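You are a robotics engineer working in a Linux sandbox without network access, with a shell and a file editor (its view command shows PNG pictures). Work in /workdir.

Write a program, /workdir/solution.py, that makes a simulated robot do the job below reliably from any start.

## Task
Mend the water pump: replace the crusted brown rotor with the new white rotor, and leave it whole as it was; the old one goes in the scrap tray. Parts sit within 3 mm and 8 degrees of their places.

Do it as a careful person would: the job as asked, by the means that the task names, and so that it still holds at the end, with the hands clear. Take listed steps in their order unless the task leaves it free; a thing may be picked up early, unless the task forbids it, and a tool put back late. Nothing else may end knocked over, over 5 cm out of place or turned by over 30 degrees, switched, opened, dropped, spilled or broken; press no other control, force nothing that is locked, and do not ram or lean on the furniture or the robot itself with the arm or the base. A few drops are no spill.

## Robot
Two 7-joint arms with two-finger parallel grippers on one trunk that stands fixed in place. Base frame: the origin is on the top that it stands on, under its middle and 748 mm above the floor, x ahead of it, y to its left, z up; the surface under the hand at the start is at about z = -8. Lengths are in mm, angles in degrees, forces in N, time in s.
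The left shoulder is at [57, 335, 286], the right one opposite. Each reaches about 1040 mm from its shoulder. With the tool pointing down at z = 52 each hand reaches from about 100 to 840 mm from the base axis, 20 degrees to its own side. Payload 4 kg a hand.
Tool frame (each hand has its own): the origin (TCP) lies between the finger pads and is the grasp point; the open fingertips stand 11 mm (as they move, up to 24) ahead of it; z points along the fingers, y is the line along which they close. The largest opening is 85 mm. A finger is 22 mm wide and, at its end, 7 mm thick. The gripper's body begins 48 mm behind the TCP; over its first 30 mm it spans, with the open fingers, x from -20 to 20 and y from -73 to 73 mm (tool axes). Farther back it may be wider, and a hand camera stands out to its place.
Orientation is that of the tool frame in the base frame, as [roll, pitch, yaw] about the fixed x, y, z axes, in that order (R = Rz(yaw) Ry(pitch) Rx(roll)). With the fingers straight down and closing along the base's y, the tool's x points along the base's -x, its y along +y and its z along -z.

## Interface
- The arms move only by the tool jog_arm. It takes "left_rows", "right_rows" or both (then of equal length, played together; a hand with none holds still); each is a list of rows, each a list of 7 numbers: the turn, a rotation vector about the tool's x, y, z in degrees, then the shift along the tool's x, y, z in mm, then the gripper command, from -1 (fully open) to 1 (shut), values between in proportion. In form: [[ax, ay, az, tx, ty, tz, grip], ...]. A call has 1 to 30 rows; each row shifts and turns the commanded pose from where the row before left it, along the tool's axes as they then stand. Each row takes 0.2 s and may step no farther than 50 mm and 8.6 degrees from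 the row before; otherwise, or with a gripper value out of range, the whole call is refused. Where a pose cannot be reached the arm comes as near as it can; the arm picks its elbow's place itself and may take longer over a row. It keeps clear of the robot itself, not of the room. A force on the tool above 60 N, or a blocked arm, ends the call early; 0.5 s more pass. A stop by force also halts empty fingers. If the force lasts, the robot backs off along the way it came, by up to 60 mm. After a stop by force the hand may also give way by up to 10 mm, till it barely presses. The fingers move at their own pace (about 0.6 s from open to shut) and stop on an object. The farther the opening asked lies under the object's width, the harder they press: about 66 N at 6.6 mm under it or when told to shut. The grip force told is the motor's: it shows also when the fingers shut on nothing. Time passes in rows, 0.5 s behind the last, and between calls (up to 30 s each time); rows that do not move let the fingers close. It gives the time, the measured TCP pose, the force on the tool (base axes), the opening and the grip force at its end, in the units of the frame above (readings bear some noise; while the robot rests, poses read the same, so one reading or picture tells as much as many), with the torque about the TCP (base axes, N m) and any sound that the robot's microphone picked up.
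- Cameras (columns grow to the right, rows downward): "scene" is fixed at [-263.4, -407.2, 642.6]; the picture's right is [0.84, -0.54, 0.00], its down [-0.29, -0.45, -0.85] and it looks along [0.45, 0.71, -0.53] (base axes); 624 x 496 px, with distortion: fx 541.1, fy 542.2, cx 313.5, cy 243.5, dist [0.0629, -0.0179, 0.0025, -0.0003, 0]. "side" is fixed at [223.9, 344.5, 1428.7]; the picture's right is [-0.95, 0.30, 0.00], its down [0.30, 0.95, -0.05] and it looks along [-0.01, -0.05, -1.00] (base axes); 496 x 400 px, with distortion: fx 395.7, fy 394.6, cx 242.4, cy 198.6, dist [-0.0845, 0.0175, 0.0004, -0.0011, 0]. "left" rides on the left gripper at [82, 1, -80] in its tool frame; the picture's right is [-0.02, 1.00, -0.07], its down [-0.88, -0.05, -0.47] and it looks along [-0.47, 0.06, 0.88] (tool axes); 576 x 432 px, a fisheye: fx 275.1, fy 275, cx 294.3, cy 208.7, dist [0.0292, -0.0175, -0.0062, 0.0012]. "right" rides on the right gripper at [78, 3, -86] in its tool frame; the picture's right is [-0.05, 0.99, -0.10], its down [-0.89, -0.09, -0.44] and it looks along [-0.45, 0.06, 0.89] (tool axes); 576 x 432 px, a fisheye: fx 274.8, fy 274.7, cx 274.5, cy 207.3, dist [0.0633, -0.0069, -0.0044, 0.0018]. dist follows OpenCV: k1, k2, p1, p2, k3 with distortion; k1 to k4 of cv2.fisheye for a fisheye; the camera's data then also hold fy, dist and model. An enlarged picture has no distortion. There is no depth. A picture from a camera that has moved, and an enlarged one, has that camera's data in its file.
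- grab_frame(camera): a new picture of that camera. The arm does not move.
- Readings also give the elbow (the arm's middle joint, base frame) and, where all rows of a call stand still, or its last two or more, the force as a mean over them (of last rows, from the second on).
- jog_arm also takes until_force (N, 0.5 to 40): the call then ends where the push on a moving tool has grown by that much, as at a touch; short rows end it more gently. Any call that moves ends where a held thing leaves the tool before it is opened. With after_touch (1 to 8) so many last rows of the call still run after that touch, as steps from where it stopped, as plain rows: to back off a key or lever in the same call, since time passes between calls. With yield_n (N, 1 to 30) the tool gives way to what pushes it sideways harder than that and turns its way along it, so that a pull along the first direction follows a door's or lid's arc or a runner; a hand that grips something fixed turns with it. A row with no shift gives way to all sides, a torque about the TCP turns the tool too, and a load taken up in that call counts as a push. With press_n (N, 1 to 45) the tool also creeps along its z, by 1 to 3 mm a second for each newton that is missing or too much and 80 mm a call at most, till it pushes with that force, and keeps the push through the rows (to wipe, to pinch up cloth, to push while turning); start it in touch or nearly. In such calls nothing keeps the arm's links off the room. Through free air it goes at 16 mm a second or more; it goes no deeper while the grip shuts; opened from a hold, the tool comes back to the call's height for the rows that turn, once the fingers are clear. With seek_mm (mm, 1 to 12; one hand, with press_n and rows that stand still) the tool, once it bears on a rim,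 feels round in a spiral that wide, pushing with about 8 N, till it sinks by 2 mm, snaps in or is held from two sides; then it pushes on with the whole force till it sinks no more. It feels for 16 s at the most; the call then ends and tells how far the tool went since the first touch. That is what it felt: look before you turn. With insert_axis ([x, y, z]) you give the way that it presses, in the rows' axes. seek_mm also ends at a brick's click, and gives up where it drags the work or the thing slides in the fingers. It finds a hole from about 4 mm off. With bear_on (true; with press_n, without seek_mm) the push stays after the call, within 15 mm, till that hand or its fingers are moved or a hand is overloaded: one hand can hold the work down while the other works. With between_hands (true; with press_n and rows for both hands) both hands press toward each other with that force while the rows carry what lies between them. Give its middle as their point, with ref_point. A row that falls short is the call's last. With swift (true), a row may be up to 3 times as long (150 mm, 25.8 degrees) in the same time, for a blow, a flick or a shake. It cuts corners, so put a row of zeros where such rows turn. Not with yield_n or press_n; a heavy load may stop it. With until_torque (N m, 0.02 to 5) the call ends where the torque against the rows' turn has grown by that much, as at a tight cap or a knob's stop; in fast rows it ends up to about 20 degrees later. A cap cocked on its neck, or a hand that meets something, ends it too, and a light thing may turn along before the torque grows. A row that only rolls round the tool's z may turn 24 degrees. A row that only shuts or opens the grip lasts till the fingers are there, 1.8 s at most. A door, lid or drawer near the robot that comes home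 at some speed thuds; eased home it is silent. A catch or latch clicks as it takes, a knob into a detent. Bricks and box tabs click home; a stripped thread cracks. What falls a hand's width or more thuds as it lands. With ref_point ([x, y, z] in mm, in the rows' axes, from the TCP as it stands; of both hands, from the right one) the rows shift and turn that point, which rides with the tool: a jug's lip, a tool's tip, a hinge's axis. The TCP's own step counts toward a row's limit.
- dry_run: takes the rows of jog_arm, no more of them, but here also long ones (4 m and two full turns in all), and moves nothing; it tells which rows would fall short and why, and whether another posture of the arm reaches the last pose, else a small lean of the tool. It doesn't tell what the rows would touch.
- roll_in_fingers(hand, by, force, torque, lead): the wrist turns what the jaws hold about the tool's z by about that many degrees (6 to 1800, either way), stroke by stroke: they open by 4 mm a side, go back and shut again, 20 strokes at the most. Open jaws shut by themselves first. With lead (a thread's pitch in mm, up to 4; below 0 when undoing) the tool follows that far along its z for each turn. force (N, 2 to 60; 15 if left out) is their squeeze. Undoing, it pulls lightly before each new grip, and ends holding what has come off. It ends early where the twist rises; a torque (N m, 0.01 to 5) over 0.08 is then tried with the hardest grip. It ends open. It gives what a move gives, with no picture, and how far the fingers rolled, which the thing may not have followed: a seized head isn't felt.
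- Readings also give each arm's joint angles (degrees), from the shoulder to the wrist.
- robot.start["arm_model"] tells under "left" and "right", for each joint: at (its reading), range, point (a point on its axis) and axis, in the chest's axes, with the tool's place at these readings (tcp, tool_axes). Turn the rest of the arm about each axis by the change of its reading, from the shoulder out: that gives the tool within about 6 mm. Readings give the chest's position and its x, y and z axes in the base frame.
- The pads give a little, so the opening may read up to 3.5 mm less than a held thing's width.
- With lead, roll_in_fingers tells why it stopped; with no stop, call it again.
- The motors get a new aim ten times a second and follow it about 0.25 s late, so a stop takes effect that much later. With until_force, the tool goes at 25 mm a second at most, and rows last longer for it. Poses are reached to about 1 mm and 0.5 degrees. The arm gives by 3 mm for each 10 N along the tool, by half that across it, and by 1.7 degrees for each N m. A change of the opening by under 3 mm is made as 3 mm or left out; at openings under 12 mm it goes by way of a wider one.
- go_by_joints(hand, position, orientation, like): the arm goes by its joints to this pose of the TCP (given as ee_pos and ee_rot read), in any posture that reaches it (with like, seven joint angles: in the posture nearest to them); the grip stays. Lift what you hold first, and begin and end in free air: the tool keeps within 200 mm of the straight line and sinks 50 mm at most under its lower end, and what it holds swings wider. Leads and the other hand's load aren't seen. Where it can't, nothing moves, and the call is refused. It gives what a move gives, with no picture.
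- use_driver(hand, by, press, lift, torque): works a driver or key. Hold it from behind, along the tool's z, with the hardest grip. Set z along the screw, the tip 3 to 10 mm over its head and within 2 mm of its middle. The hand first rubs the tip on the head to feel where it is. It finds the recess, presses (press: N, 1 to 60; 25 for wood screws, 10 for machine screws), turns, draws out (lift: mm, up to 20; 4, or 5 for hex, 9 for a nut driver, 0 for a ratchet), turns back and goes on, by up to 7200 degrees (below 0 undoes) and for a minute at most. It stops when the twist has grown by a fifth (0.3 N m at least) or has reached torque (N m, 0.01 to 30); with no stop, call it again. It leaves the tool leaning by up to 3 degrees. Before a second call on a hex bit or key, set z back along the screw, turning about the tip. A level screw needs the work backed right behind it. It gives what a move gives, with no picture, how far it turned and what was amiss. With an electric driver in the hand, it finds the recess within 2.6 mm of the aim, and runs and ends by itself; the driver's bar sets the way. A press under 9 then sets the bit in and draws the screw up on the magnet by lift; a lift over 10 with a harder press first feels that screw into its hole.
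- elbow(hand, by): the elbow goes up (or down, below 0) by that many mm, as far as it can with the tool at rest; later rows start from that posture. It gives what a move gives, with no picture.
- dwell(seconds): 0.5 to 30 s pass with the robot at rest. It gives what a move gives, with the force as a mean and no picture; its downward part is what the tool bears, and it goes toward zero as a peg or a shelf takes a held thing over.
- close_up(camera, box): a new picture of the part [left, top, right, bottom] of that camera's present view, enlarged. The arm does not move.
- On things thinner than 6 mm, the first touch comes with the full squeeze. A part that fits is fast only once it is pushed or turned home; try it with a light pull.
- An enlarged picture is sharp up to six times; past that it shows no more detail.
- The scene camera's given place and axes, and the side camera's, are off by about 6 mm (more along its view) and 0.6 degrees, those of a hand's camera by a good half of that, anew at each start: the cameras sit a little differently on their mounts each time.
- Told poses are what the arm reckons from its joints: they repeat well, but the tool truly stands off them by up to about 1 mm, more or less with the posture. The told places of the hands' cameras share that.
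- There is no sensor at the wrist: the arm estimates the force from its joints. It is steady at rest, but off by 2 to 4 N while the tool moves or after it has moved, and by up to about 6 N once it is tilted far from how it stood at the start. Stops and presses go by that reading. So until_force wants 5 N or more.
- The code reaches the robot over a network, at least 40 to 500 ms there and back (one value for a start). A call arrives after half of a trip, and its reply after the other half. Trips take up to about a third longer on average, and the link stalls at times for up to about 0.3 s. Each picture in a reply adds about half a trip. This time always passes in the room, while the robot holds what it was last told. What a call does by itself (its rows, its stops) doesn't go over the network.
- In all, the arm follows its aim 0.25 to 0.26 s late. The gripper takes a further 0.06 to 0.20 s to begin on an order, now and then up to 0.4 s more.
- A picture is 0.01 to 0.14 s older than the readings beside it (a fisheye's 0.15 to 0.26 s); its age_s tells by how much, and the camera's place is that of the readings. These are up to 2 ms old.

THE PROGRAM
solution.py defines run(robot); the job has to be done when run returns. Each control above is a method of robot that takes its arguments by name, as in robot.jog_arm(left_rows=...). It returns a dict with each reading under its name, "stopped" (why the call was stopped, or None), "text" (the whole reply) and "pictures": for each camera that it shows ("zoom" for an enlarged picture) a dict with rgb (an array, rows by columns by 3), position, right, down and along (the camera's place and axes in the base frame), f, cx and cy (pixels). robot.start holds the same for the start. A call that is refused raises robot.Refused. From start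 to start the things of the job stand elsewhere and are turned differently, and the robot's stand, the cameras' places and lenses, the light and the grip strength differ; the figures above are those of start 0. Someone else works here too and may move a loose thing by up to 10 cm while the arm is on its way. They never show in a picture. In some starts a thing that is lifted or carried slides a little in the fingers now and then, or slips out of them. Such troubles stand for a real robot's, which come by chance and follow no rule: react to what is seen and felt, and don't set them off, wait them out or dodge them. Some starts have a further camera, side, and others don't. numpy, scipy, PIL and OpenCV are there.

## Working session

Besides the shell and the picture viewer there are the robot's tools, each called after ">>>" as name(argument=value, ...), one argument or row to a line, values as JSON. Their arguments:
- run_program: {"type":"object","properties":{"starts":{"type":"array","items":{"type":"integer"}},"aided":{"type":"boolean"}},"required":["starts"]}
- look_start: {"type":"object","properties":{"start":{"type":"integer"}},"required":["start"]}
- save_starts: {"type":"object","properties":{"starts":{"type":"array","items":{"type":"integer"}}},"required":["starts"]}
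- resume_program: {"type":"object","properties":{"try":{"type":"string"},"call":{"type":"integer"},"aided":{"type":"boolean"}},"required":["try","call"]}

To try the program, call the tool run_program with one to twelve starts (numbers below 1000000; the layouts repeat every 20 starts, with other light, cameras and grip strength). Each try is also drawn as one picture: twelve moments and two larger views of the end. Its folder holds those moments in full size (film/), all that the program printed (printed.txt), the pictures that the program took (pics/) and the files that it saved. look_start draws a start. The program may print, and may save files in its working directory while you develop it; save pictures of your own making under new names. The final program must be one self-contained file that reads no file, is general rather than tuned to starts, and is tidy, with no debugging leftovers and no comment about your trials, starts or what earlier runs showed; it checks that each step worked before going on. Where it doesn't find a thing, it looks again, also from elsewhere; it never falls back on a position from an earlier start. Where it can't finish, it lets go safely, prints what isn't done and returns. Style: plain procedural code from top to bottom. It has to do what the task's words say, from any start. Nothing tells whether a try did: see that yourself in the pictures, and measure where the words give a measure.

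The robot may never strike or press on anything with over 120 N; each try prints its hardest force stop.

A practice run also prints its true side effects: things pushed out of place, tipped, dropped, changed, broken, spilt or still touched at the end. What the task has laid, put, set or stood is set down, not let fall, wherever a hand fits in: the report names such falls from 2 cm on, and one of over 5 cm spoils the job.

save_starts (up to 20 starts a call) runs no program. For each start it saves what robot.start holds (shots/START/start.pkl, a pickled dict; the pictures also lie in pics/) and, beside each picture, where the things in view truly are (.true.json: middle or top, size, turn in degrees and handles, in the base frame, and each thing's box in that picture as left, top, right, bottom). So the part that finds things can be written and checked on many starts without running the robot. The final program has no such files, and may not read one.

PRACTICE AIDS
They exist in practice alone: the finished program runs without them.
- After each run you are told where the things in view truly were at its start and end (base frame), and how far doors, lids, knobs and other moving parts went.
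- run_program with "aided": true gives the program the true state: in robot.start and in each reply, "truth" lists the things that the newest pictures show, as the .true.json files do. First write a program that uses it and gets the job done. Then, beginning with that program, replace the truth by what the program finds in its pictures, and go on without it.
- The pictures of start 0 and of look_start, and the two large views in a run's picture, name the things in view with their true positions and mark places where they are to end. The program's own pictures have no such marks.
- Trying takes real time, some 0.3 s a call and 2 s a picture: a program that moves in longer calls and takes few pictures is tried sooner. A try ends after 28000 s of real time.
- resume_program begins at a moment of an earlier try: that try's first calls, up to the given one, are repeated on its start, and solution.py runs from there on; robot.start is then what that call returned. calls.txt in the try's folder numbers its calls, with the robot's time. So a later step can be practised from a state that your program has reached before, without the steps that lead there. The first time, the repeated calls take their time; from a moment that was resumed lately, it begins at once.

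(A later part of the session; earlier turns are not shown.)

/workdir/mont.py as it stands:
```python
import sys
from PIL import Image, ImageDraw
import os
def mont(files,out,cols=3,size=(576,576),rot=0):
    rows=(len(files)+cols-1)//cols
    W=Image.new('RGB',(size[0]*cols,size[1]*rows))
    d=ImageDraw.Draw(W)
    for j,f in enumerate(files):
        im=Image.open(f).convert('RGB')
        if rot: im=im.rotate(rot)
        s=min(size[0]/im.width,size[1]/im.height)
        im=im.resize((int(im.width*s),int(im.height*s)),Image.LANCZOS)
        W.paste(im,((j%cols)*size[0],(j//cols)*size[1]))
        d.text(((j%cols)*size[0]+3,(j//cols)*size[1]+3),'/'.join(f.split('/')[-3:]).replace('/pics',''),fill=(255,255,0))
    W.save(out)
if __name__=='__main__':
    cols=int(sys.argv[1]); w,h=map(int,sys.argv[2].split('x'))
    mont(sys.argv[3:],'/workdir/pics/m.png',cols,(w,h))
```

View /workdir/pics/m.png

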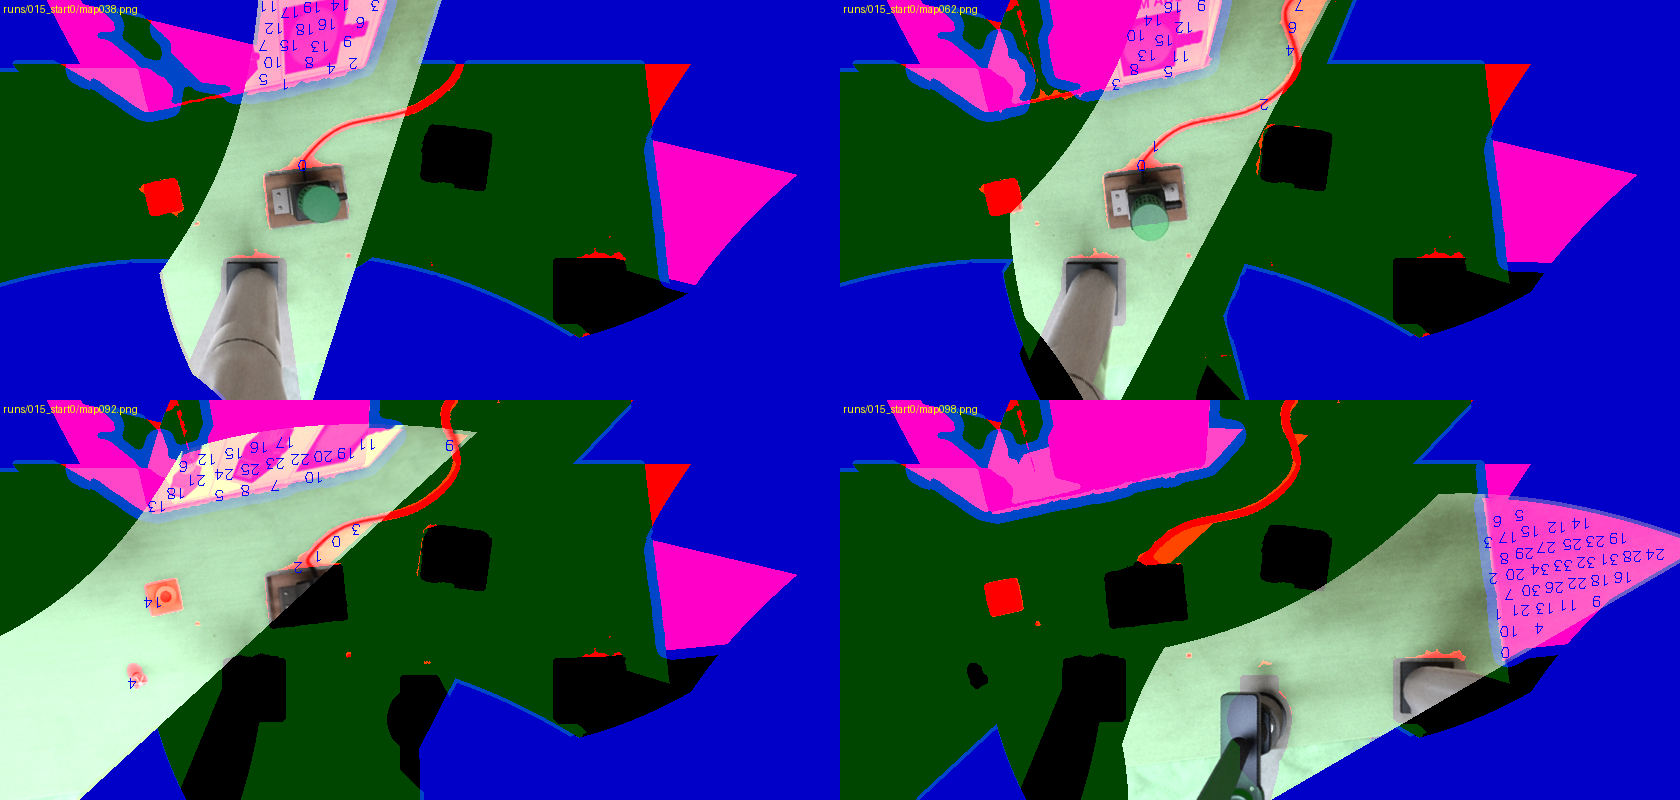

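```bash
cd /workdir && awk '$1>=135 && $1<=185' runs/015_start14/log.txt | cut -c1-230; echo; awk '$1>=112 && $1<=150' runs/015_start8/log.txt | cut -c1-200;echo;  awk '$1>=194 && $1<=212' runs/015_start8/log.txt | cut -c1-260
```

```text
135   . jog l t219 10 <82.4 -168.2 55.3 y-70 t179.6> F [0.4 -0.1 1.8] g43.3 q3=2 q7=-14 
136 fit44 sight cover with the ring 0.91 <81.9 -168.0 29.0 y-51 t0.2> d [-0.1 -0.1 -0.0]
137   . jog l t221 1 <82.6 -167.1 50.4 y-70 t179.6> F [0.2 -0.7 1.1] g43.3 q3=2 q7=-14 
138   . jog l t223 5 <82.1 -167.8 27.2 y-70 t179.5> F [0.3 -0.4 0.6] g43.3 q3=2 q7=-14 
139   . jog l t225 7 <82.1 -168.3 19.8 y-70 t179.6> F [-1.4 -0.9 0.3] g43.3 q3=2 q7=-14 UF
140   . jog l t226 1 <82.1 -168.2 19.7 y-70 t179.6> F [-1.3 -0.8 0.0] g62.4 q3=2 q7=-14 
141   . jog l t228 4 <82.4 -168.0 75.2 y-70 t179.6> F [0.3 -0.5 -3.1] g62.4 q3=2 q7=-15 
141 STEP scrap old rotor
143   . jog l t233 20 <59.9 40.1 364.3 y-75 t179.9> F [1.6 -1.9 -0.3] g62.4 q3=-5 q7=-14 
145   . jog r t236 9 <353.3 -377.3 302.8 y-9 t179.7> F [0.9 0.5 -1.6] g85.3 q3=-2 q7=-0 
146 tray [353.7 -377.9 13.0 42.2 58.6]
148   . jog r t239 9 <320.3 -548.3 364.8 y-40 t179.7> F [-0.3 0.6 -1.7] g85.3 q3=14 q7=1 
150   . jog l t244 16 <241.0 -168.4 155.5 y-51 t179.9> F [0.7 0.7 0.9] g62.4 q3=8 q7=-15 
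151   . jog l t245 1 <241.0 -168.4 155.8 y-51 t179.9> F [0.7 0.7 0.9] g43.7 q3=8 q7=-15 
152 fit45 sight old rotor 0.90 <241.2 -169.2 43.4 y-53 t0.0> d [0.1 -0.1 0.0]
153   . jog l t247 2 <241.9 -169.4 157.3 y-53 t179.7> F [-0.9 0.6 -1.1] g43.7 q3=7 q7=-13 
154   . jog l t250 12 <241.6 -169.6 101.8 y-53 t179.8> F [1.1 -0.2 1.1] g43.7 q3=6 q7=-13 
155   . jog l t251 1 <241.5 -169.5 101.7 y-53 t179.7> F [1.1 -0.2 1.1] g43.3 q3=6 q7=-13 
156 fit46 sight old rotor 0.88 <241.0 -169.2 43.4 y-53 t0.0> d [-0.2 -0.0 0.0]
157   . jog l t253 1 <241.5 -169.5 101.7 y-53 t179.7> F [1.1 -0.1 1.1] g24.8 q3=6 q7=-13 
158   . jog l t255 7 <241.3 -169.2 118.5 y-53 t179.7> F [0.2 0.6 -2.2] g24.8 q3=6 q7=-13 
159   . jog l t257 5 <241.3 -169.2 151.0 y-53 t179.7> F [-0.1 2.0 -1.5] g24.8 q3=6 q7=-13 
161   . jog l t260 10 <248.2 33.9 87.1 y-70 t179.6> F [0.3 0.3 0.0] g24.8 q3=2 q7=14 
162 fit47 sight old rotor 0.87 <248.1 34.3 28.8 y-70 t0.1> d [0.1 0.1 0.0]
162 fit48 tipped old rotor 0.87 <248.4 34.4 29.0 y-70 t0.5> d [0.4 0.2 0.2]
163   . jog l t262 1 <248.8 33.1 81.9 y-70 t179.6> F [-0.3 0.3 -0.1] g24.8 q3=2 q7=14 
164   . jog l t264 5 <248.7 33.8 58.4 y-70 t179.6> F [0.9 0.4 1.8] g24.8 q3=2 q7=14 
165   . jog l t266 7 <249.3 33.1 51.8 y-70 t179.6> F [1.1 0.7 1.8] g24.8 q3=2 q7=14 UF
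166   . jog l t267 1 <249.3 33.1 51.7 y-70 t179.6> F [1.0 0.5 1.4] g42.8 q3=2 q7=14 
167   . jog l t269 4 <249.4 33.2 106.5 y-70 t179.6> F [0.2 -0.6 0.0] g42.8 q3=2 q7=14 
169   . jog l t273 24 <266.5 340.6 363.6 y-9 t179.7> F [0.7 -0.9 -1.2] g42.8 q3=26 q7=-3 stopped in row 19 (left hand): the arm was blocked; the commanded pose is now the measured one
169 MISHAP stopped in row 19 (left hand): the arm was blocked; the commanded pose is now the measured one
169 STEP scrap old rotor
171   . jog l t277 13 <248.7 32.6 303.9 y-58 t179.9> F [1.0 -0.1 0.4] g42.8 q3=-3 q7=-0 
172 spots [246.0 38.0] [404.0 92.0] [-160.0 -212.0] [94.0 60.0] [508.0 176.0] [400.0 -54.0]
173 scores [90.5]
173 fit49 identify old rotor 0.90 <249.0 32.4 -6.5 y-10 t0.0> d [1.5 -3.0 0.1]
175   . jog r t282 9 <353.0 -377.3 302.6 y-9 t179.6> F [0.1 -1.2 0.4] g85.3 q3=-2 q7=-0 
176 tray [354.2 -377.6 13.0 42.3 58.8]
178   . jog l t286 17 <290.9 329.5 364.5 y1 t179.8> F [0.5 -0.2 -0.5] g42.8 q3=24 q7=-11 stopped in row 13 (left hand): the arm was blocked; the commanded pose is now the measured one
178 MISHAP stopped in row 13 (left hand): the arm was blocked; the commanded pose is now the measured one
178 STEP scrap old rotor
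180   . jog l t289 13 <248.0 32.8 303.9 y-58 t179.8> F [-0.2 -0.7 1.0] g42.8 q3=-4 q7=-0 
181 spots [246.0 38.0] [404.0 90.0] [-160.0 -216.0] [94.0 60.0] [400.0 -54.0] [408.0 36.0]
182 scores [89.2]
182 fit50 identify old rotor 0.89 <248.8 32.6 -6.4 y-10 t0.0> d [1.3 -2.9 0.2]
184   . jog r t292 4 <353.1 -377.4 302.8 y-9 t179.7> F [0.6 -1.4 -0.1] g85.3 q3=-1 q7=-0 
185 tray [354.2 -377.5 13.4 42.2 58.6]

112   .dry right hand would fall short: row 15, 16, 17, 18, 19, 20, 21 (row 15: the arm would meet the other arm; short by 20.0 mm and 0.0 degrees; another posture of the arm reaches the last pose)
113   .dry right hand would fall short: row 18, 19, 20, 21, 22, 23, 24 (row 18: the arm would meet the other arm; short by 20.0 mm and 0.0 degrees; another posture of the arm reaches the last pose)
113 no way right <147.9 252.1 105.3 y16 t180.0>
114   .dry right hand would fall short: row 14, 15, 16, 17, 18, 19 (row 14: the arm would meet the other arm; short by 21.0 mm and 0.0 degrees; another posture of the arm reaches the last pose)
115   .dry right hand would fall short: row 17, 18, 19, 20, 21, 22 (row 17: the arm would meet the other arm; short by 20.0 mm and 0.0 degrees; another posture of the arm reaches the last pose)
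116   .dry right hand would fall short: row 16, 17, 18, 19, 20, 21 (row 16: the arm would meet the other arm; short by 20.0 mm and 0.0 degrees; another posture of the arm reaches the last pose)
117   .dry right hand would fall short: row 19, 20, 21, 22, 23, 24 (row 19: the arm would meet the other arm; short by 21.0 mm and 0.0 degrees; another posture of the arm reaches the last pose)
117 no way right <147.9 252.1 105.3 y-4 t180.0>
119   . jog r t155 17 <149.3 252.7 103.2 y16 t173.7> F [-0.9 1.4 0.6] g43.3 q3=5 q7=-57 
120 fit24 sight new rotor 0.33 <147.0 241.0 -1.2 y19 t0.0> d [-0.9 -11.1 -0.0] TRUE [84.0 205.0 11.0] 2.00 80
120 fit25 tipped new rotor 0.19 <140.0 252.8 6.9 y27 t6.4> d [-7.9 0.7 8.1] TRUE [84.0 205.0 11.0] 2.00 80
120 MISHAP the new rotor isn't where it was
120 STEP close_pump
121   . jog r t157 6 <149.6 253.4 159.0 y16 t173.8> F [2.0 -0.1 -0.6] g43.3 q3=5 q7=-58 
122   .dry right hand would fall short: row 16, 17, 18, 19 (row 16: the arm would meet the other arm; short by 0.0 mm and 7.0 degrees; no clear posture reaches the last pose from here; it does with th
122 no way right <147.9 252.1 308.3 y111 t180.0>
123   .dry right hand would fall short: row 16, 17, 18, 19, 20, 21, 22, 23 (row 16: the arm would meet the other arm; short by 0.0 mm and 7.0 degrees; another posture of the arm reaches the last pose)
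125   . jog r t163 24 <148.3 253.2 305.6 y142 t179.8> F [-0.9 0.5 1.7] g43.3 q3=-16 q7=55 
126   . jog r t164 2 <146.9 252.4 308.9 y142 t179.9> F [0.9 0.8 0.9] g43.3 q3=-16 q7=55 
127 spots [410.0 408.0] [-160.0 -272.0] [-122.0 -200.0] [550.0 584.0] [500.0 530.0] [430.0 556.0]
128 scores [35.2 33.3]
128 fit26 identify new rotor 0.35 <419.5 386.1 -1.7 y30 t0.0> d [21.1 -18.3 0.0] TRUE [84.0 205.0 11.0] 0.00 81
129 scores [29.3 41.0]
129 fit27 identify new rotor 0.41 <-179.3 -217.6 6.1 y-92 t77.6> d [-28.1 33.7 7.9] TRUE [84.0 205.0 11.0] 0.00 81
130 scores [30.5 54.7]
130 fit28 identify new rotor 0.55 <-156.9 -172.1 11.0 y66 t90.0> d [-42.4 9.7 12.8] TRUE [84.0 205.0 11.0] 0.00 81
131   .dry right hand would fall short: row 2, 3, 4, 5, 6, 7 (row 2: the arm would meet the other arm; short by 12.0 mm and 5.0 degrees; no clear posture reaches the last pose from here; it does with 
131 no way right <37.9 252.1 308.3 y92 t180.0>
132   .dry right hand would fall short: row 1, 2, 3, 4, 5, 6 (row 1: the arm would meet the other arm; short by 24.0 mm and 0.0 degrees; no clear posture reaches the last pose from here; it does with 
132 no way right <37.9 252.1 308.3 y62 t180.0>
133   .dry right hand would fall short: row 2, 3, 4, 5 (row 2: the arm would meet the other arm; short by 17.0 mm and 5.0 degrees; another posture of the arm reaches the last pose)
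135   . jog r t174 12 <-5.0 209.6 309.8 y92 t179.7> F [2.4 1.3 1.5] g43.3 q3=-7 q7=-7 
136 spots [78.0 200.0] [382.0 114.0]
137 scores [30.8 78.2]
137 fit29 identify new rotor 0.78 <64.0 193.2 8.8 y2 t79.8> d [-11.2 -10.0 10.5] TRUE [84.0 205.0 11.0] 0.00 81
139   . jog r t181 18 <86.2 207.9 89.2 y33 t168.2> F [1.2 0.2 -0.9] g43.3 q3=10 q7=-63 
140 fit30 sight new rotor 0.83 <64.7 193.4 8.8 y3 t79.8> d [0.8 0.1 0.0] TRUE [84.0 205.0 11.0] 0.00 81
140 fit31 tipped new rotor 0.86 <64.3 193.1 7.2 y0 t80.1> d [0.3 -0.2 -1.6] TRUE [84.0 205.0 11.0] 0.00 81
141   . jog r t183 2 <87.7 207.6 89.4 y32 t167.8> F [2.0 0.1 0.9] g43.3 q3=10 q7=-64 
142   . jog r t186 12 <87.5 207.5 33.8 y32 t167.8> F [1.1 1.9 2.0] g43.3 q3=10 q7=-65 
143   . jog r t187 1 <87.5 207.5 33.7 y32 t167.8> F [1.2 2.1 2.1] g43.3 q3=10 q7=-65 
144 fit32 sight new rotor 0.85 <64.8 193.5 8.8 y4 t79.8> d [0.1 0.1 -0.0] TRUE [84.0 205.0 11.0] 0.00 81
144 fit33 tipped new rotor 0.89 <64.3 193.2 7.8 y2 t80.1> d [-0.4 -0.1 -1.0] TRUE [84.0 205.0 11.0] 0.00 81
145   . jog r t188 2 <87.5 208.6 33.5 y32 t167.8> F [1.6 2.1 1.3] g43.3 q3=10 q7=-65 
146   . jog r t189 2 <88.4 207.2 33.7 y32 t168.5> F [0.3 1.5 -0.1] g43.3 q3=9 q7=-64 
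147   . jog r t190 1 <88.4 207.2 33.7 y32 t168.5> F [0.2 1.3 -0.1] g27.7 q3=9 q7=-64 
148   . jog r t192 7 <88.7 207.8 50.1 y32 t168.5> F [-0.5 1.7 -0.5] g27.7 q3=9 q7=-64 
149   . jog r t194 5 <89.3 207.2 82.8 y32 t168.5> F [3.1 1.1 -1.2] g27.7 q3=9 q7=-63 

194   . jog r t260 1 <211.7 262.0 107.4 y99 t179.7> F [1.2 -0.1 2.2] g43.3 q3=-25 q7=11 
195   . jog r t262 4 <211.6 262.9 162.2 y99 t179.7> F [1.2 0.9 -1.6] g43.3 q3=-25 q7=12 
196   . jog r t263 1 <211.7 262.2 162.8 y99 t179.7> F [0.8 1.9 -0.9] g13.3 q3=-25 q7=12 
198   . jog r t264 4 <211.9 263.2 130.4 y99 t179.8> F [2.6 1.9 -0.1] g13.3 q3=-25 q7=11 
199   . jog r t267 10 <212.5 263.1 116.6 y99 t179.9> F [0.8 1.3 1.9] g13.3 q3=-24 q7=11 UF
199 top [0.5 0.5 0.0]
200   . jog r t269 10 <212.6 264.4 116.5 y99 t179.7> F [-2.1 -14.3 43.8] g14.1 q3=-24 q7=11 
200 pressed [0.6 1.8 -0.1]
201   . jog r t271 7 <211.9 261.7 143.1 y99 t179.8> F [0.8 0.3 -0.1] g13.3 q3=-25 q7=12 
201 STEP close_pump
203   . jog r t276 21 <17.0 164.7 61.5 y96 t179.8> F [2.0 0.9 1.9] g13.3 q3=-22 q7=-17 stopped in row 21 (right hand): the force on the tool passed its limit at 60 N (the readings are from after the stop); the commanded pose is now the measured one
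203 MISHAP stopped in row 21 (right hand): the force on the tool passed its limit at 60 N (the readings are from after the stop); the commanded pose is now the measured one
203 STEP close_pump
204   . jog r t278 6 <17.8 165.6 116.4 y96 t179.4> F [1.4 1.6 -0.1] g13.3 q3=-24 q7=-15 
206   . jog r t280 5 <18.0 166.5 78.7 y95 t179.6> F [1.2 2.5 1.5] g13.3 q3=-23 q7=-16 
207   . jog r t281 1 <18.0 166.4 79.1 y95 t179.6> F [0.9 2.4 0.7] g61.6 q3=-23 q7=-16 
208 fit44 sight cover with the ring 0.95 <17.8 167.0 -1.7 y-61 t0.0> d [-0.2 1.0 0.0] TRUE [18.0 166.0 16.0] -61.00 0
209   . jog r t285 12 <18.1 167.2 23.7 y95 t179.6> F [1.7 0.1 1.4] g61.6 q3=-20 q7=-18 
210   . jog r t286 1 <18.2 167.3 23.7 y95 t179.6> F [1.9 -0.1 1.5] g61.6 q3=-20 q7=-18 
211 fit45 sight cover with the ring 0.86 <17.8 166.5 -1.7 y-61 t0.0> d [0.0 -0.4 0.0] TRUE [18.0 166.0 16.0] -61.00 0
211 fit46 tipped cover with the ring 0.96 <18.0 166.9 -1.4 y-61 t0.3> d [0.2 -0.1 0.3] TRUE [18.0 166.0 16.0] -61.00 0
212   . jog r t287 2 <17.7 166.4 25.1 y96 t179.8> F [0.5 2.5 -2.5] g61.6 q3=-20 q7=-18 
```

View /workdir/runs/015_start14/film.png

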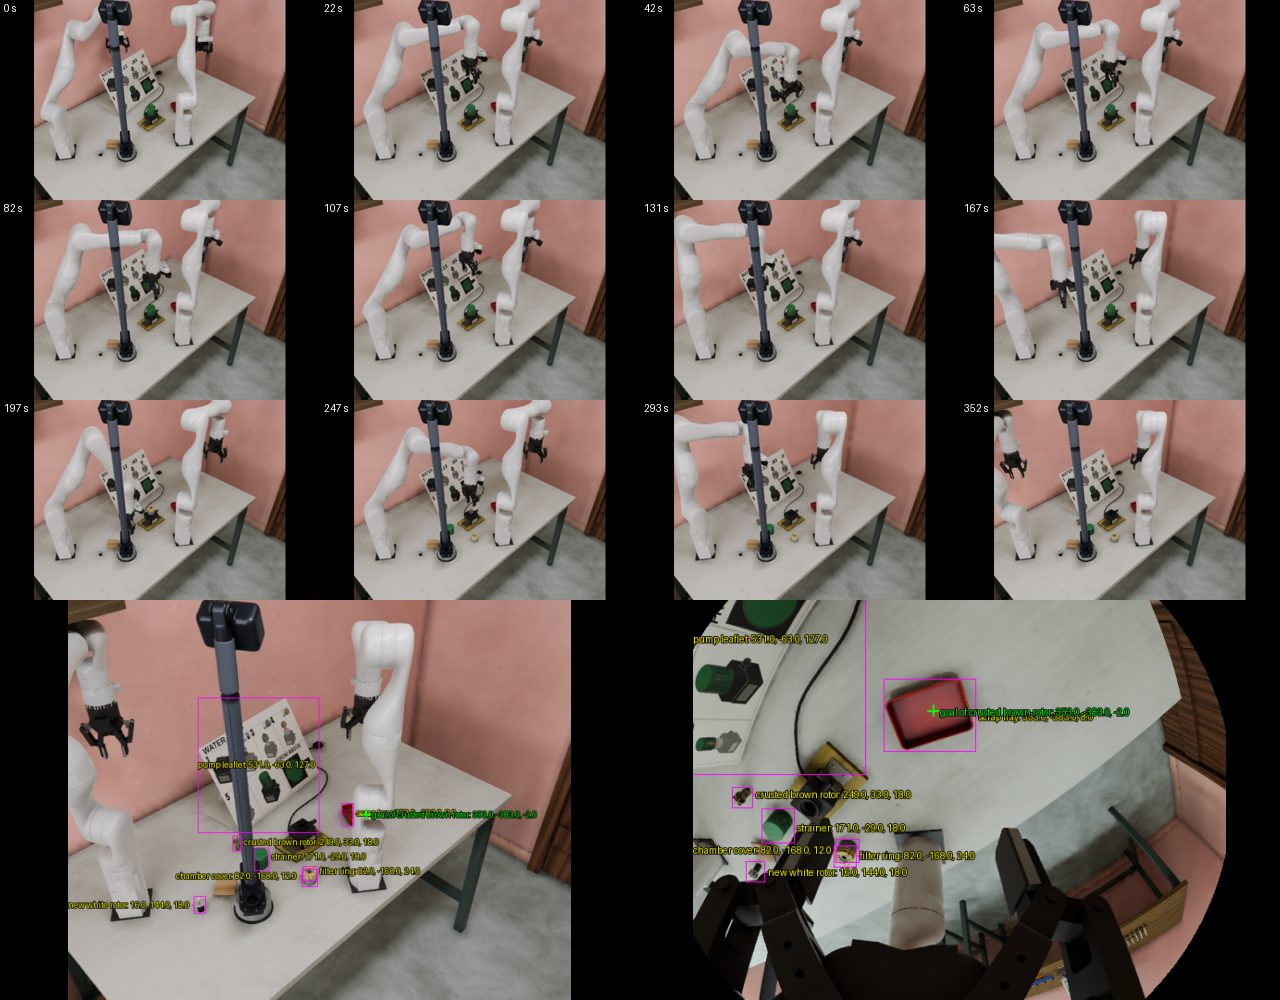

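```bash
cd /workdir && grep -h -B1 -A2 ' pressed' runs/015_start{1,2,4,5,8}/log.txt | cut -c1-170 | head -80; cat runs/015_start8/printed.txt | head; grep -n '^20[01] ' runs/015_start8/calls.txt
```

```text
187   . jog r t264 10 <274.0 108.7 114.6 y81 t179.4> F [-2.6 -9.7 43.6] g13.3 q3=-37 q7=-8 
187 pressed [-0.1 1.1 -0.3]
188   . jog r t266 7 <274.8 105.7 148.1 y81 t179.6> F [1.3 0.7 -0.9] g12.7 q3=-39 q7=-6 
188 STEP close_pump
--
216   . jog r t303 10 <273.7 108.6 137.7 y64 t179.9> F [-3.6 -10.3 44.7] g23.2 q3=-33 q7=-20  heard: snap
216 pressed [-0.4 1.0 0.0]
217   . jog r t304 7 <273.5 107.6 137.7 y64 t179.9> F [1.4 -0.3 1.4] g24.5 q3=-33 q7=-20 stopped in row 2 (right hand): the held thing left the tool; the commanded pose i
218   . jog r t306 7 <274.1 107.2 192.9 y64 t179.9> F [0.9 1.5 -0.5] g24.5 q3=-34 q7=-18 
--
242   . jog r t342 10 <273.0 107.7 140.7 y64 t179.7> F [-3.0 -8.9 35.5] g31.9 q3=-32 q7=-20  heard: snap
242 pressed [-1.1 0.1 -2.0]
243   . jog r t343 8 <273.7 106.8 153.1 y64 t179.8> F [2.1 1.2 -1.0] g24.8 q3=-32 q7=-19 stopped in row 5 (right hand): the held thing left the tool; the commanded pose i
244   . jog r t345 6 <274.2 107.5 198.0 y64 t179.7> F [0.5 0.5 -1.3] g24.8 q3=-34 q7=-17 
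--
196   . jog r t322 10 <208.4 118.7 115.4 y93 t179.7> F [-4.7 -11.5 44.5] g13.6 q3=-39 q7=-5 
196 pressed [-0.0 0.4 -0.3]
197   . jog r t324 7 <208.6 118.3 149.7 y93 t179.7> F [-0.6 2.5 -2.6] g12.8 q3=-41 q7=-3 
197 STEP close_pump
--
223   . jog r t369 10 <208.8 119.4 138.6 y71 t179.6> F [-4.0 -11.6 43.1] g22.4 q3=-34 q7=-22  heard: snap
223 pressed [0.4 1.1 0.1]
224   . jog r t371 7 <208.5 118.3 138.7 y71 t179.9> F [-1.9 -0.8 2.2] g20.0 q3=-34 q7=-21 stopped in row 3 (right hand): the held thing left the tool; the commanded pose 
225   . jog r t373 7 <208.6 118.9 192.8 y71 t179.9> F [0.3 1.7 -3.7] g24.0 q3=-36 q7=-19 
--
252   . jog r t417 10 <207.5 118.9 143.0 y32 t179.6> F [-4.0 -14.3 48.1] g23.6 q3=-24 q7=-54  heard: snap
252 pressed [-0.9 0.6 -0.5]
253   . jog r t418 7 <208.9 118.2 152.3 y32 t179.5> F [0.8 2.4 -1.3] g14.4 q3=-24 q7=-53 stopped in row 5 (right hand): the held thing left the tool; the commanded pose i
254   . jog r t420 6 <208.9 118.0 199.1 y32 t179.8> F [-1.0 0.2 -1.6] g24.0 q3=-25 q7=-52 
--
146   . jog l t182 10 <254.2 -64.2 108.2 y-72 t179.7> F [-5.5 11.5 44.8] g13.7 q3=0 q7=9 
146 pressed [0.2 0.2 -0.4]
147   . jog l t184 7 <253.3 -64.2 143.4 y-72 t179.9> F [-0.1 -0.5 -1.3] g13.0 q3=0 q7=8 
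147 STEP close_pump
--
178   . jog l t226 10 <254.5 -65.0 131.3 y-63 t179.8> F [-3.7 8.6 44.5] g22.7 q3=2 q7=1  heard: snap
178 pressed [0.5 -0.6 -0.1]
179   . jog l t227 7 <255.3 -64.8 130.6 y-64 t179.8> F [0.9 -0.6 -0.7] g33.8 q3=1 q7=1 stopped in row 2 (left hand): the held thing left the tool; the commanded pose is n
180   . jog l t229 7 <253.8 -64.4 187.0 y-64 t179.9> F [0.0 1.3 -0.9] g24.5 q3=1 q7=1 
--
203   . jog l t265 10 <253.8 -64.4 135.6 y-64 t179.6> F [-7.7 12.3 45.1] g23.0 q3=-1 q7=0  heard: snap
203 pressed [-0.2 -0.0 -0.8]
204   . jog l t266 7 <254.6 -64.7 140.3 y-64 t179.8> F [-1.5 0.2 -0.9] g24.1 q3=-1 q7=0 stopped in row 4 (left hand): the held thing left the tool; the commanded pose is 
205   . jog l t268 7 <254.4 -64.7 191.9 y-64 t179.9> F [0.5 0.2 -0.5] g24.1 q3=-1 q7=-0 
--
127   . jog r t213 10 <219.7 192.4 115.0 y102 t179.6> F [-3.5 -13.7 43.6] g13.6 q3=-14 q7=21 
127 pressed [0.1 1.3 -0.8]
128   . jog r t215 7 <219.4 190.0 145.1 y102 t179.7> F [-0.7 -1.5 0.0] g12.4 q3=-15 q7=21 
128 STEP close_pump
--
153   . jog r t259 10 <220.7 192.2 138.5 y73 t179.9> F [-2.9 -14.2 44.6] g22.0 q3=-8 q7=-4  heard: snap
153 pressed [1.1 1.1 -0.1]
154   . jog r t260 7 <220.4 190.7 138.7 y73 t179.8> F [-0.2 -2.1 3.0] g20.8 q3=-8 q7=-4 stopped in row 2 (right hand): the held thing left the tool; the commanded pose is
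155   . jog r t263 7 <219.1 190.9 192.7 y73 t179.8> F [0.2 -2.6 -0.1] g23.6 q3=-9 q7=-4 
--
179   . jog r t307 10 <219.1 190.6 143.1 y73 t179.7> F [-3.4 -16.2 44.0] g22.9 q3=-9 q7=-5  heard: snap
179 pressed [-0.5 -0.5 -0.5]
180   . jog r t308 7 <218.7 189.6 143.5 y73 t179.8> F [-0.5 -3.0 3.8] g23.9 q3=-9 q7=-5 stopped in row 2 (right hand): the held thing left the tool; the commanded pose is
181   . jog r t311 7 <219.5 191.0 198.5 y73 t179.9> F [0.2 -2.7 0.1] g24.5 q3=-10 q7=-4 
--
200   . jog r t269 10 <212.6 264.4 116.5 y99 t179.7> F [-2.1 -14.3 43.8] g14.1 q3=-24 q7=11 
200 pressed [0.6 1.8 -0.1]
201   . jog r t271 7 <211.9 261.7 143.1 y99 t179.8> F [0.8 0.3 -0.1] g13.3 q3=-25 q7=12 
201 STEP close_pump
--
228   . jog r t313 10 <211.3 262.8 139.2 y75 t179.5> F [-1.6 -13.3 44.2] g24.3 q3=-18 q7=-9  heard: snap
228 pressed [-0.7 0.2 -0.2]
229   . jog r t315 7 <212.2 261.8 165.4 y75 t179.9> F [1.8 1.6 -0.5] g23.6 q3=-18 q7=-8 
229 STEP close_pump
--
255   . jog r t354 10 <211.9 263.5 144.0 y76 t179.8> F [-2.1 -15.0 43.6] g23.6 q3=-18 q7=-8  heard: snap
255 pressed [-0.1 0.9 -0.4]
256   . jog r t355 7 <211.6 262.9 144.5 y76 t179.7> F [0.3 0.5 1.7] g25.1 q3=-18 q7=-8 stopped in row 3 (right hand): the held thing left the tool; the commanded pose is 
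257   . jog r t357 7 <212.4 262.2 199.0 y76 t179.8> F [2.7 1.6 0.8] g25.1 q3=-18 q7=-7 
calls 260 t 360.9 heard 55:pop 74:pop 228:snap 255:snap | mishaps 120:the new rotor isn't where it was 203:stopped in row 21 (right hand): the force on the t
200:200 269.4 s jog_arm
201:201 271.4 s jog_arm
```

```bash
cd /workdir && ls shots/14 shots/14/pics; python mont.py 4 480x380 $(for s in 14 11 9 0; do ls shots/$s/pics/*scene.png; done) $(for s in 14 34 11 31 9 29 0 20; do ls shots/$s/pics/*side.png 2>/dev/null; done)
```

```text
shots/14:
pics
start.pkl

shots/14/pics:
000_left.json
000_left.png
000_left.true.json
000_right.json
000_right.png
000_right.true.json
000_scene.json
000_scene.png
000_scene.true.json
000_side.json
000_side.png
000_side.true.json
```

View /workdir/pics/m.png

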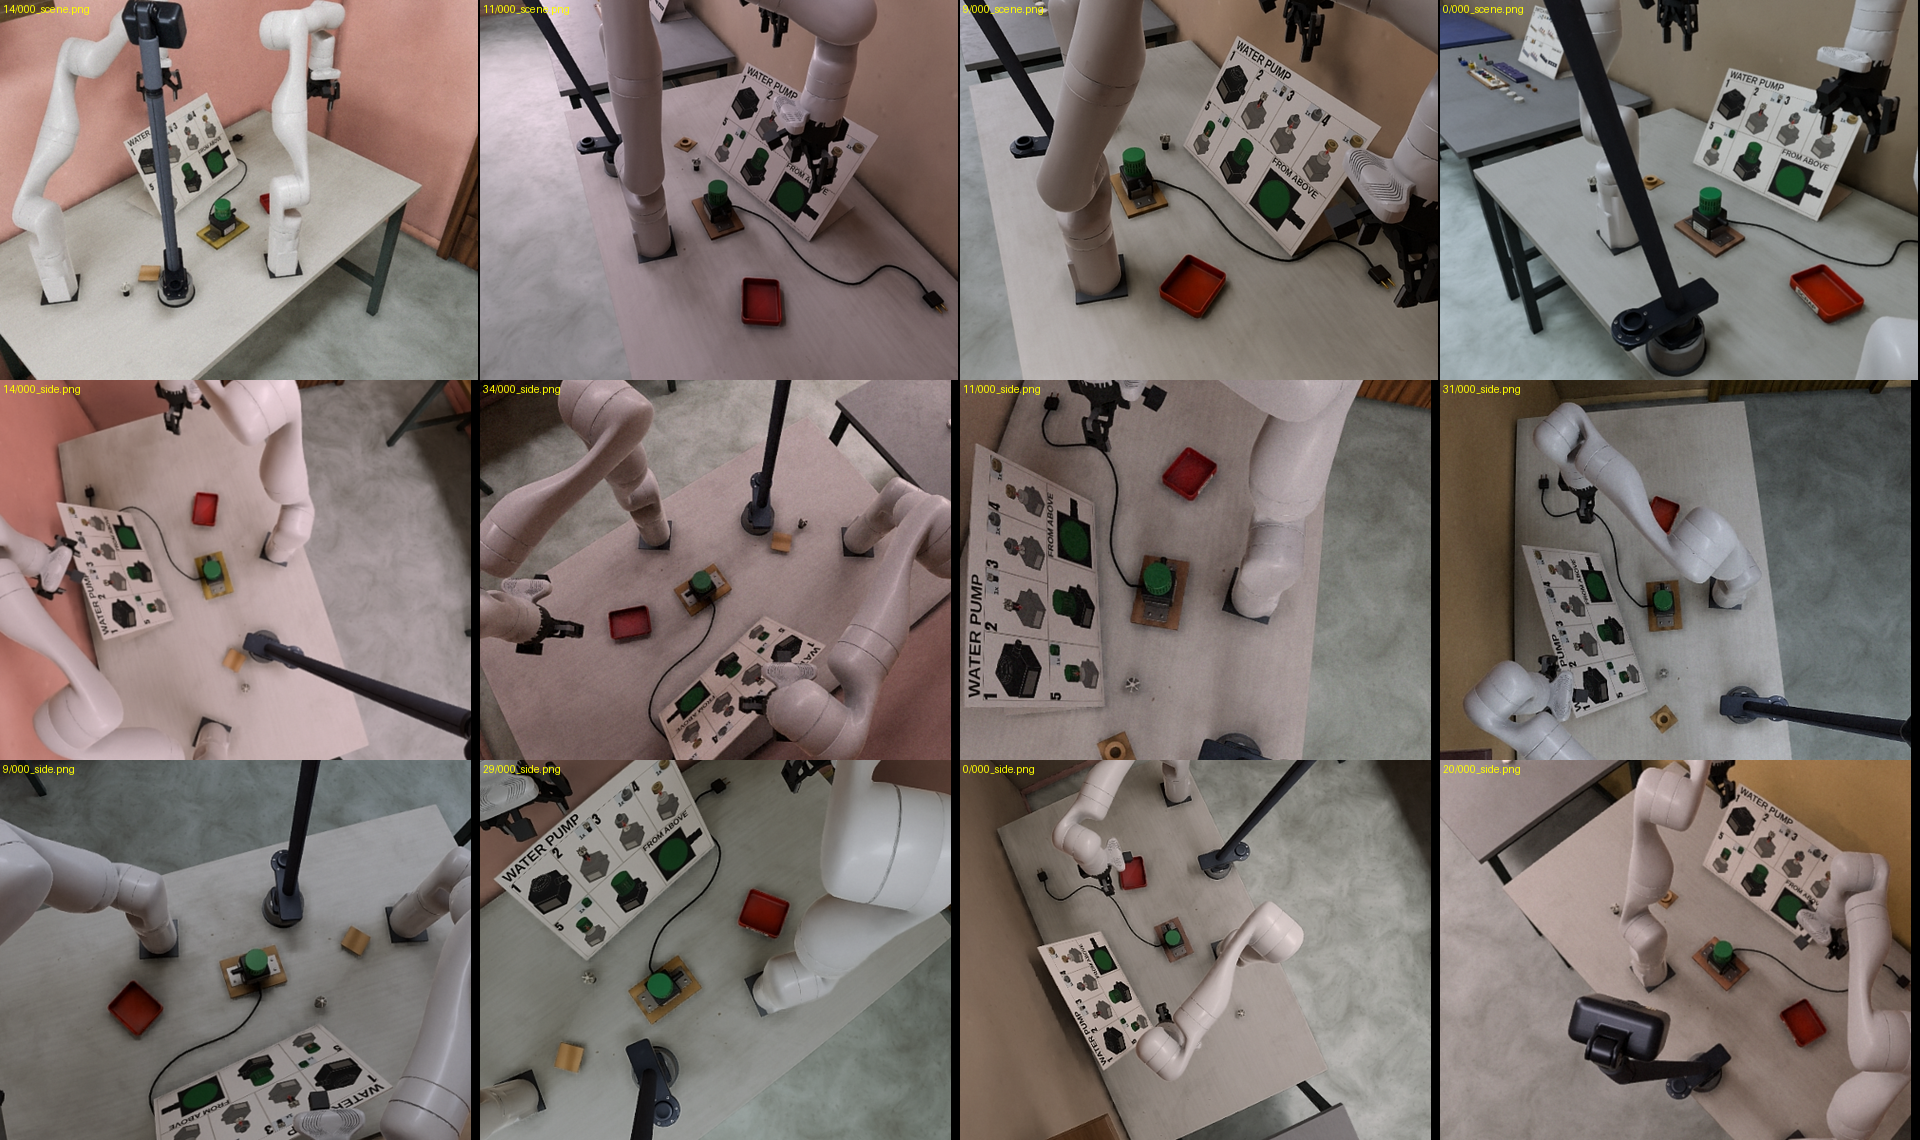

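```bash
cd /workdir && grep 'blocked' runs/015_start14/log.txt | grep jog | cut -c1-120; grep -l blocked runs/*/log.txt runs/*/printed.txt; python mont.py 3 624x496 runs/015_start14/film/$(ls runs/015_start14/film | tail -3 | head -1) shots/14/pics/000_scene.png shots/34/pics/000_scene.png shots/14/pics/000_left.png shots/34/pics/000_right.png shots/0/pics/000_side.png; ls runs/015_start14/film
```

```text
169   . jog l t273 24 <266.5 340.6 363.6 y-9 t179.7> F [0.7 -0.9 -1.2] g42.8 q3=26 q7=-3 stopped in row 19 (left hand): 
178   . jog l t286 17 <290.9 329.5 364.5 y1 t179.8> F [0.5 -0.2 -0.5] g42.8 q3=24 q7=-11 stopped in row 13 (left hand): 
187   . jog l t296 17 <288.8 328.6 362.6 y1 t179.4> F [1.2 -1.4 1.2] g42.8 q3=24 q7=-10 stopped in row 13 (left hand): t
196   . jog l t308 17 <288.9 328.1 363.7 y1 t179.3> F [0.4 -0.2 -0.1] g42.8 q3=23 q7=-9 stopped in row 13 (left hand): t
205   . jog l t319 17 <289.9 332.4 362.1 y2 t179.4> F [0.6 0.1 1.0] g42.8 q3=22 q7=-10 stopped in row 13 (left hand): th
214   . jog l t330 17 <288.5 328.3 362.8 y1 t179.4> F [1.5 -0.7 -1.2] g42.8 q3=20 q7=-8 stopped in row 13 (left hand): t
223   . jog l t341 17 <290.4 331.6 364.7 y3 t179.5> F [-0.4 0.3 -0.4] g42.8 q3=19 q7=-10 stopped in row 13 (left hand): 
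232   . jog l t352 17 <288.5 329.1 362.6 y2 t179.3> F [1.7 0.2 -0.3] g42.8 q3=19 q7=-8 stopped in row 13 (left hand): th
runs/015_start14/log.txt
runs/005_start3/printed.txt
runs/008_start54/printed.txt
runs/015_start14/printed.txt
00_0s.png
01_22s.png
02_42s.png
03_63s.png
04_82s.png
05_107s.png
06_131s.png
07_167s.png
08_197s.png
09_247s.png
10_293s.png
11_352s.png
```

View /workdir/pics/m.png

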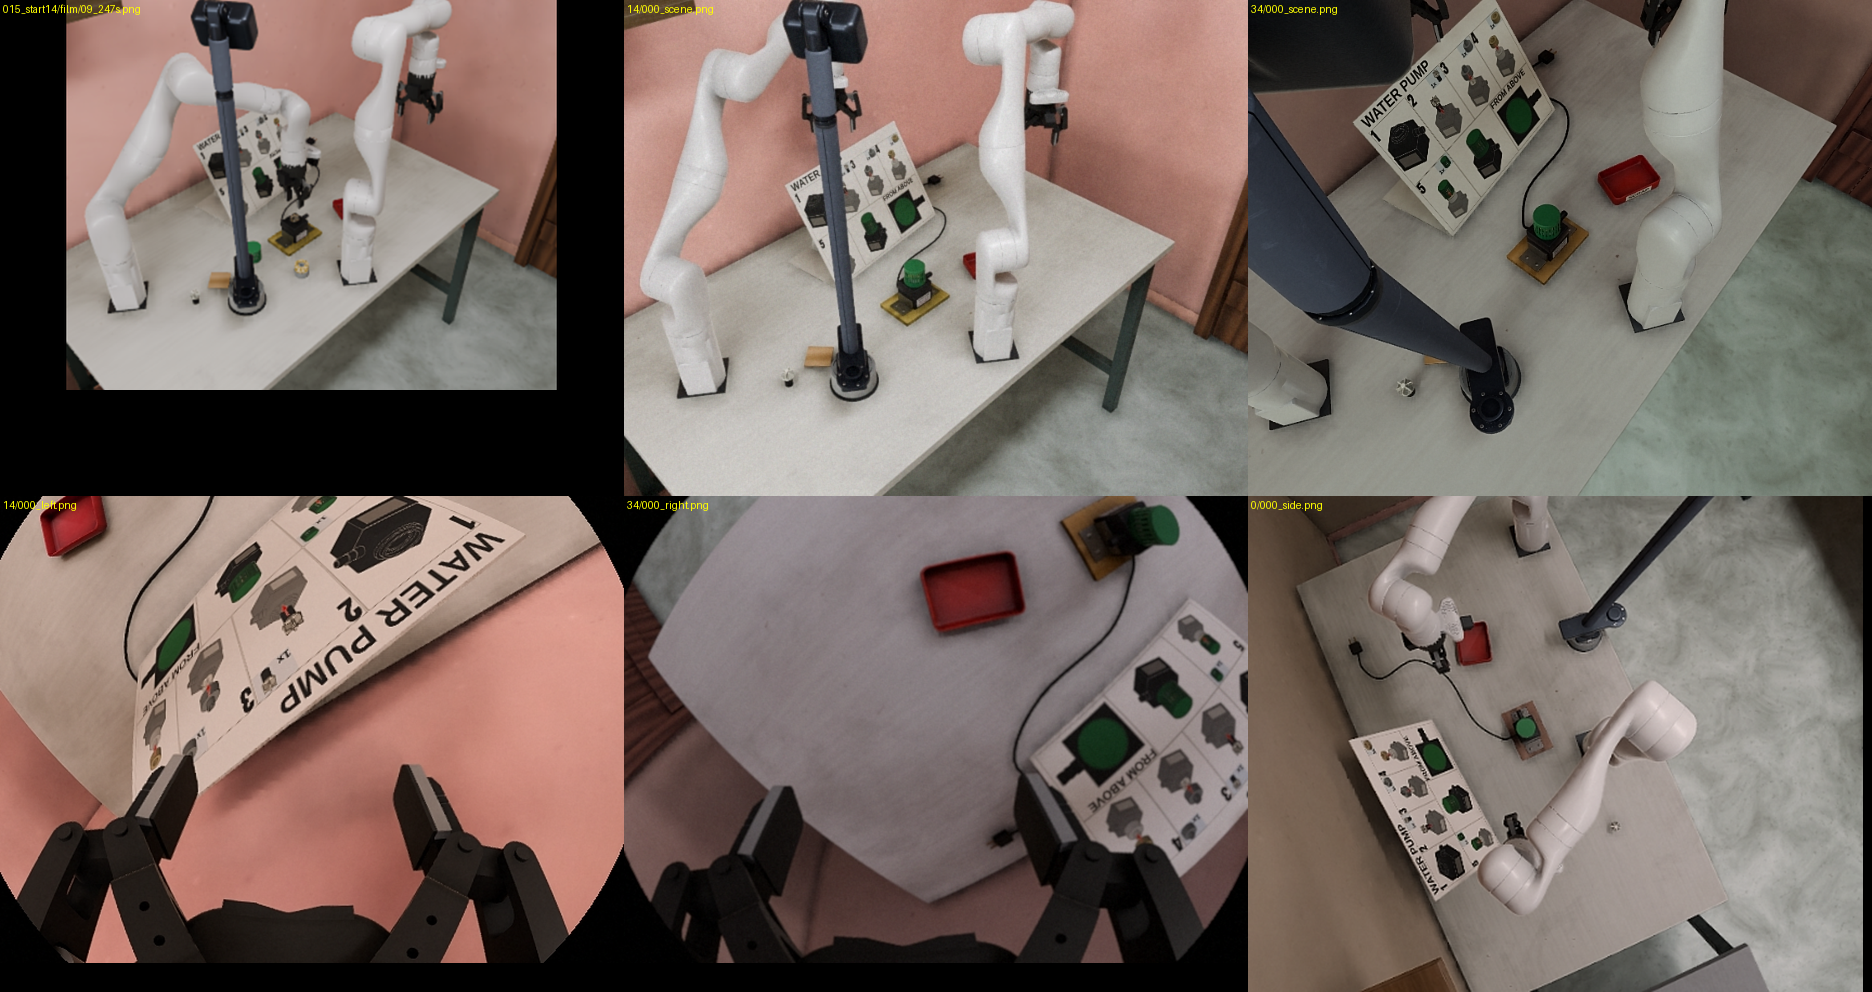

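```bash
cd /workdir && cat dev/base.py dev/viz.py | head -60; python - <<'E'
from PIL import Image
a=Image.open('shots/14/pics/000_scene.png').crop((0,0,160,120)).resize((800,600),Image.LANCZOS)
b=Image.open('runs/015_start14/film/11_352s.png'); print(b.size)
b=b.crop((60,0,300,180)).resize((800,600),Image.LANCZOS)
W=Image.new('RGB',(1600,600)); W.paste(a,(0,0)); W.paste(b,(800,0)); W.save('pics/m.png')
E
```

```text
import numpy as np, cv2
from scipy.spatial.transform import Rotation as Rot
S={}
def note(r,tag=''):
    S.update({k:v for k,v in r.items() if k!='pictures'})
    h=S['h']
    extra=[l for l in r['text'].split('\n') if not l.startswith(('left_','right_','chest','time','right joints','left joints','stopped'))]
    extra=[e for e in extra if not e.startswith('stops so')]
    if extra or r.get('stopped') or not tag.startswith('go'): print(tag,S['time'],S[h+'_ee_pos'],S[h+'_ee_rot'],'F',S[h+'_ft_force'],'gap',S[h+'_finger_gap'],S[h+'_finger_force'],(r.get('stopped') or '').replace("the force on the tool changed by as much as was asked; the commanded pose now lies on the row's line, as far along as the tool got",'UF')[:230],extra)
    return r
def pose(h):
    return np.array(S[h+'_ee_pos'],float),Rot.from_euler('xyz',S[h+'_ee_rot'],degrees=True).as_matrix()
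def down(yaw):
    return Rot.from_euler('xyz',[180,0,yaw],degrees=True).as_matrix()
def rows_to(p0,R0,p1,R1,w,step=40,turn=8):
    rv=Rot.from_matrix(R0.T@R1).as_rotvec(degrees=True)
    n=max(1,int(np.ceil(np.linalg.norm(p1-p0)/step)),int(np.ceil(np.linalg.norm(rv)/turn)))
    rows=[];R=R0
    for i in range(n):
        rows.append([*map(float,rv/n),*map(float,R.T@(p1-p0)/n),float(np.clip(1-2*w/85,-1,1))])
        R=R@Rot.from_rotvec(rv/n,degrees=True).as_matrix()
    return rows
def go(robot,p,R,w,step=40,tag='go',**kw):
    h=S['h'];p0,R0=S.get('cmd'+h) or pose(h)
    S['cmd'+h]=(np.array(p,float),R)
    rows=rows_to(p0,R0,np.array(p,float),R,w,step)
    for i in range(0,len(rows),30):
        r=note(robot.jog_arm(**{h+'_rows':rows[i:i+30]},**kw),tag+str(np.round(p,1)))
        if r['stopped']:
            d=(np.array(p,float)-p0);d/=np.linalg.norm(d)+1e-9
            S['cmd'+h]=(p0+d*((pose(h)[0]-p0)@d),R) if "row's line" in r['stopped'] else pose(h)
            break
    return r
def grip(robot,w,n=1,**kw):
    return note(robot.jog_arm(**{S['h']+'_rows':[[0,0,0,0,0,0,float(np.clip(1-2*w/85,-1,1))]]*n},**kw),'grip%g'%w)
def project(c,P):
    q=(np.atleast_2d(P)-c['position'])@np.array([c['right'],c['down'],c['along']]).T
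    if c.get('model')=='fisheye':
        r=np.hypot(q[:,0],q[:,1])+1e-9;t=np.arctan2(r,q[:,2]);k=c['dist']
        s=t*(1+k[0]*t**2+k[1]*t**4+k[2]*t**6+k[3]*t**8)/r
        x,y=q[:,0]*s,q[:,1]*s
    else:
        x,y=q[:,0]/q[:,2],q[:,1]/q[:,2]
        if 'dist' in c:
            k=c['dist'];r2=x*x+y*y;s=1+k[0]*r2+k[1]*r2**2+k[4]*r2**3
            x,y=x*s+2*k[2]*x*y+k[3]*(r2+2*x*x),y*s+k[2]*(r2+2*y*y)+2*k[3]*x*y
    return np.stack([c['cx']+c['f']*x,c['cy']+c.get('fy',c['f'])*y],1)
def zoom(robot,cam,P,rad):
    c=robot.grab_frame(camera=cam)['pictures'][cam]
    u=project(c,np.array(P,float))[0];s=rad*c['f']/np.linalg.norm(np.array(P)-c['position'])
    try:
        r=robot.close_up(camera=cam,box=[max(0,int(u[0]-s)),max(0,int(u[1]-s)),min(c['rgb'].shape[1],int(u[0]+s)),min(c['rgb'].shape[0],int(u[1]+s))])
        import pickle; S['nz']=S.get('nz',0)+1; pickle.dump((r['pictures']['zoom'],r.get('truth'),dict(S)),open('z%02d.pkl'%S['nz'],'wb'))
        print('zoom',S['nz'],[(t['name'][:5],t.get('centre'),t.get('yaw'),t.get('tilt')) for t in r.get('truth',[]) if t['name'] not in('pump leaflet','pump scrap','scrap tray','rotor rest')])
    except robot.Refused as e: print('refused',e)
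def truth(name):
    for t in S.get('truth',[]):
        if t['name']==name: return t

def tr(tag=''):
(640, 400)
```

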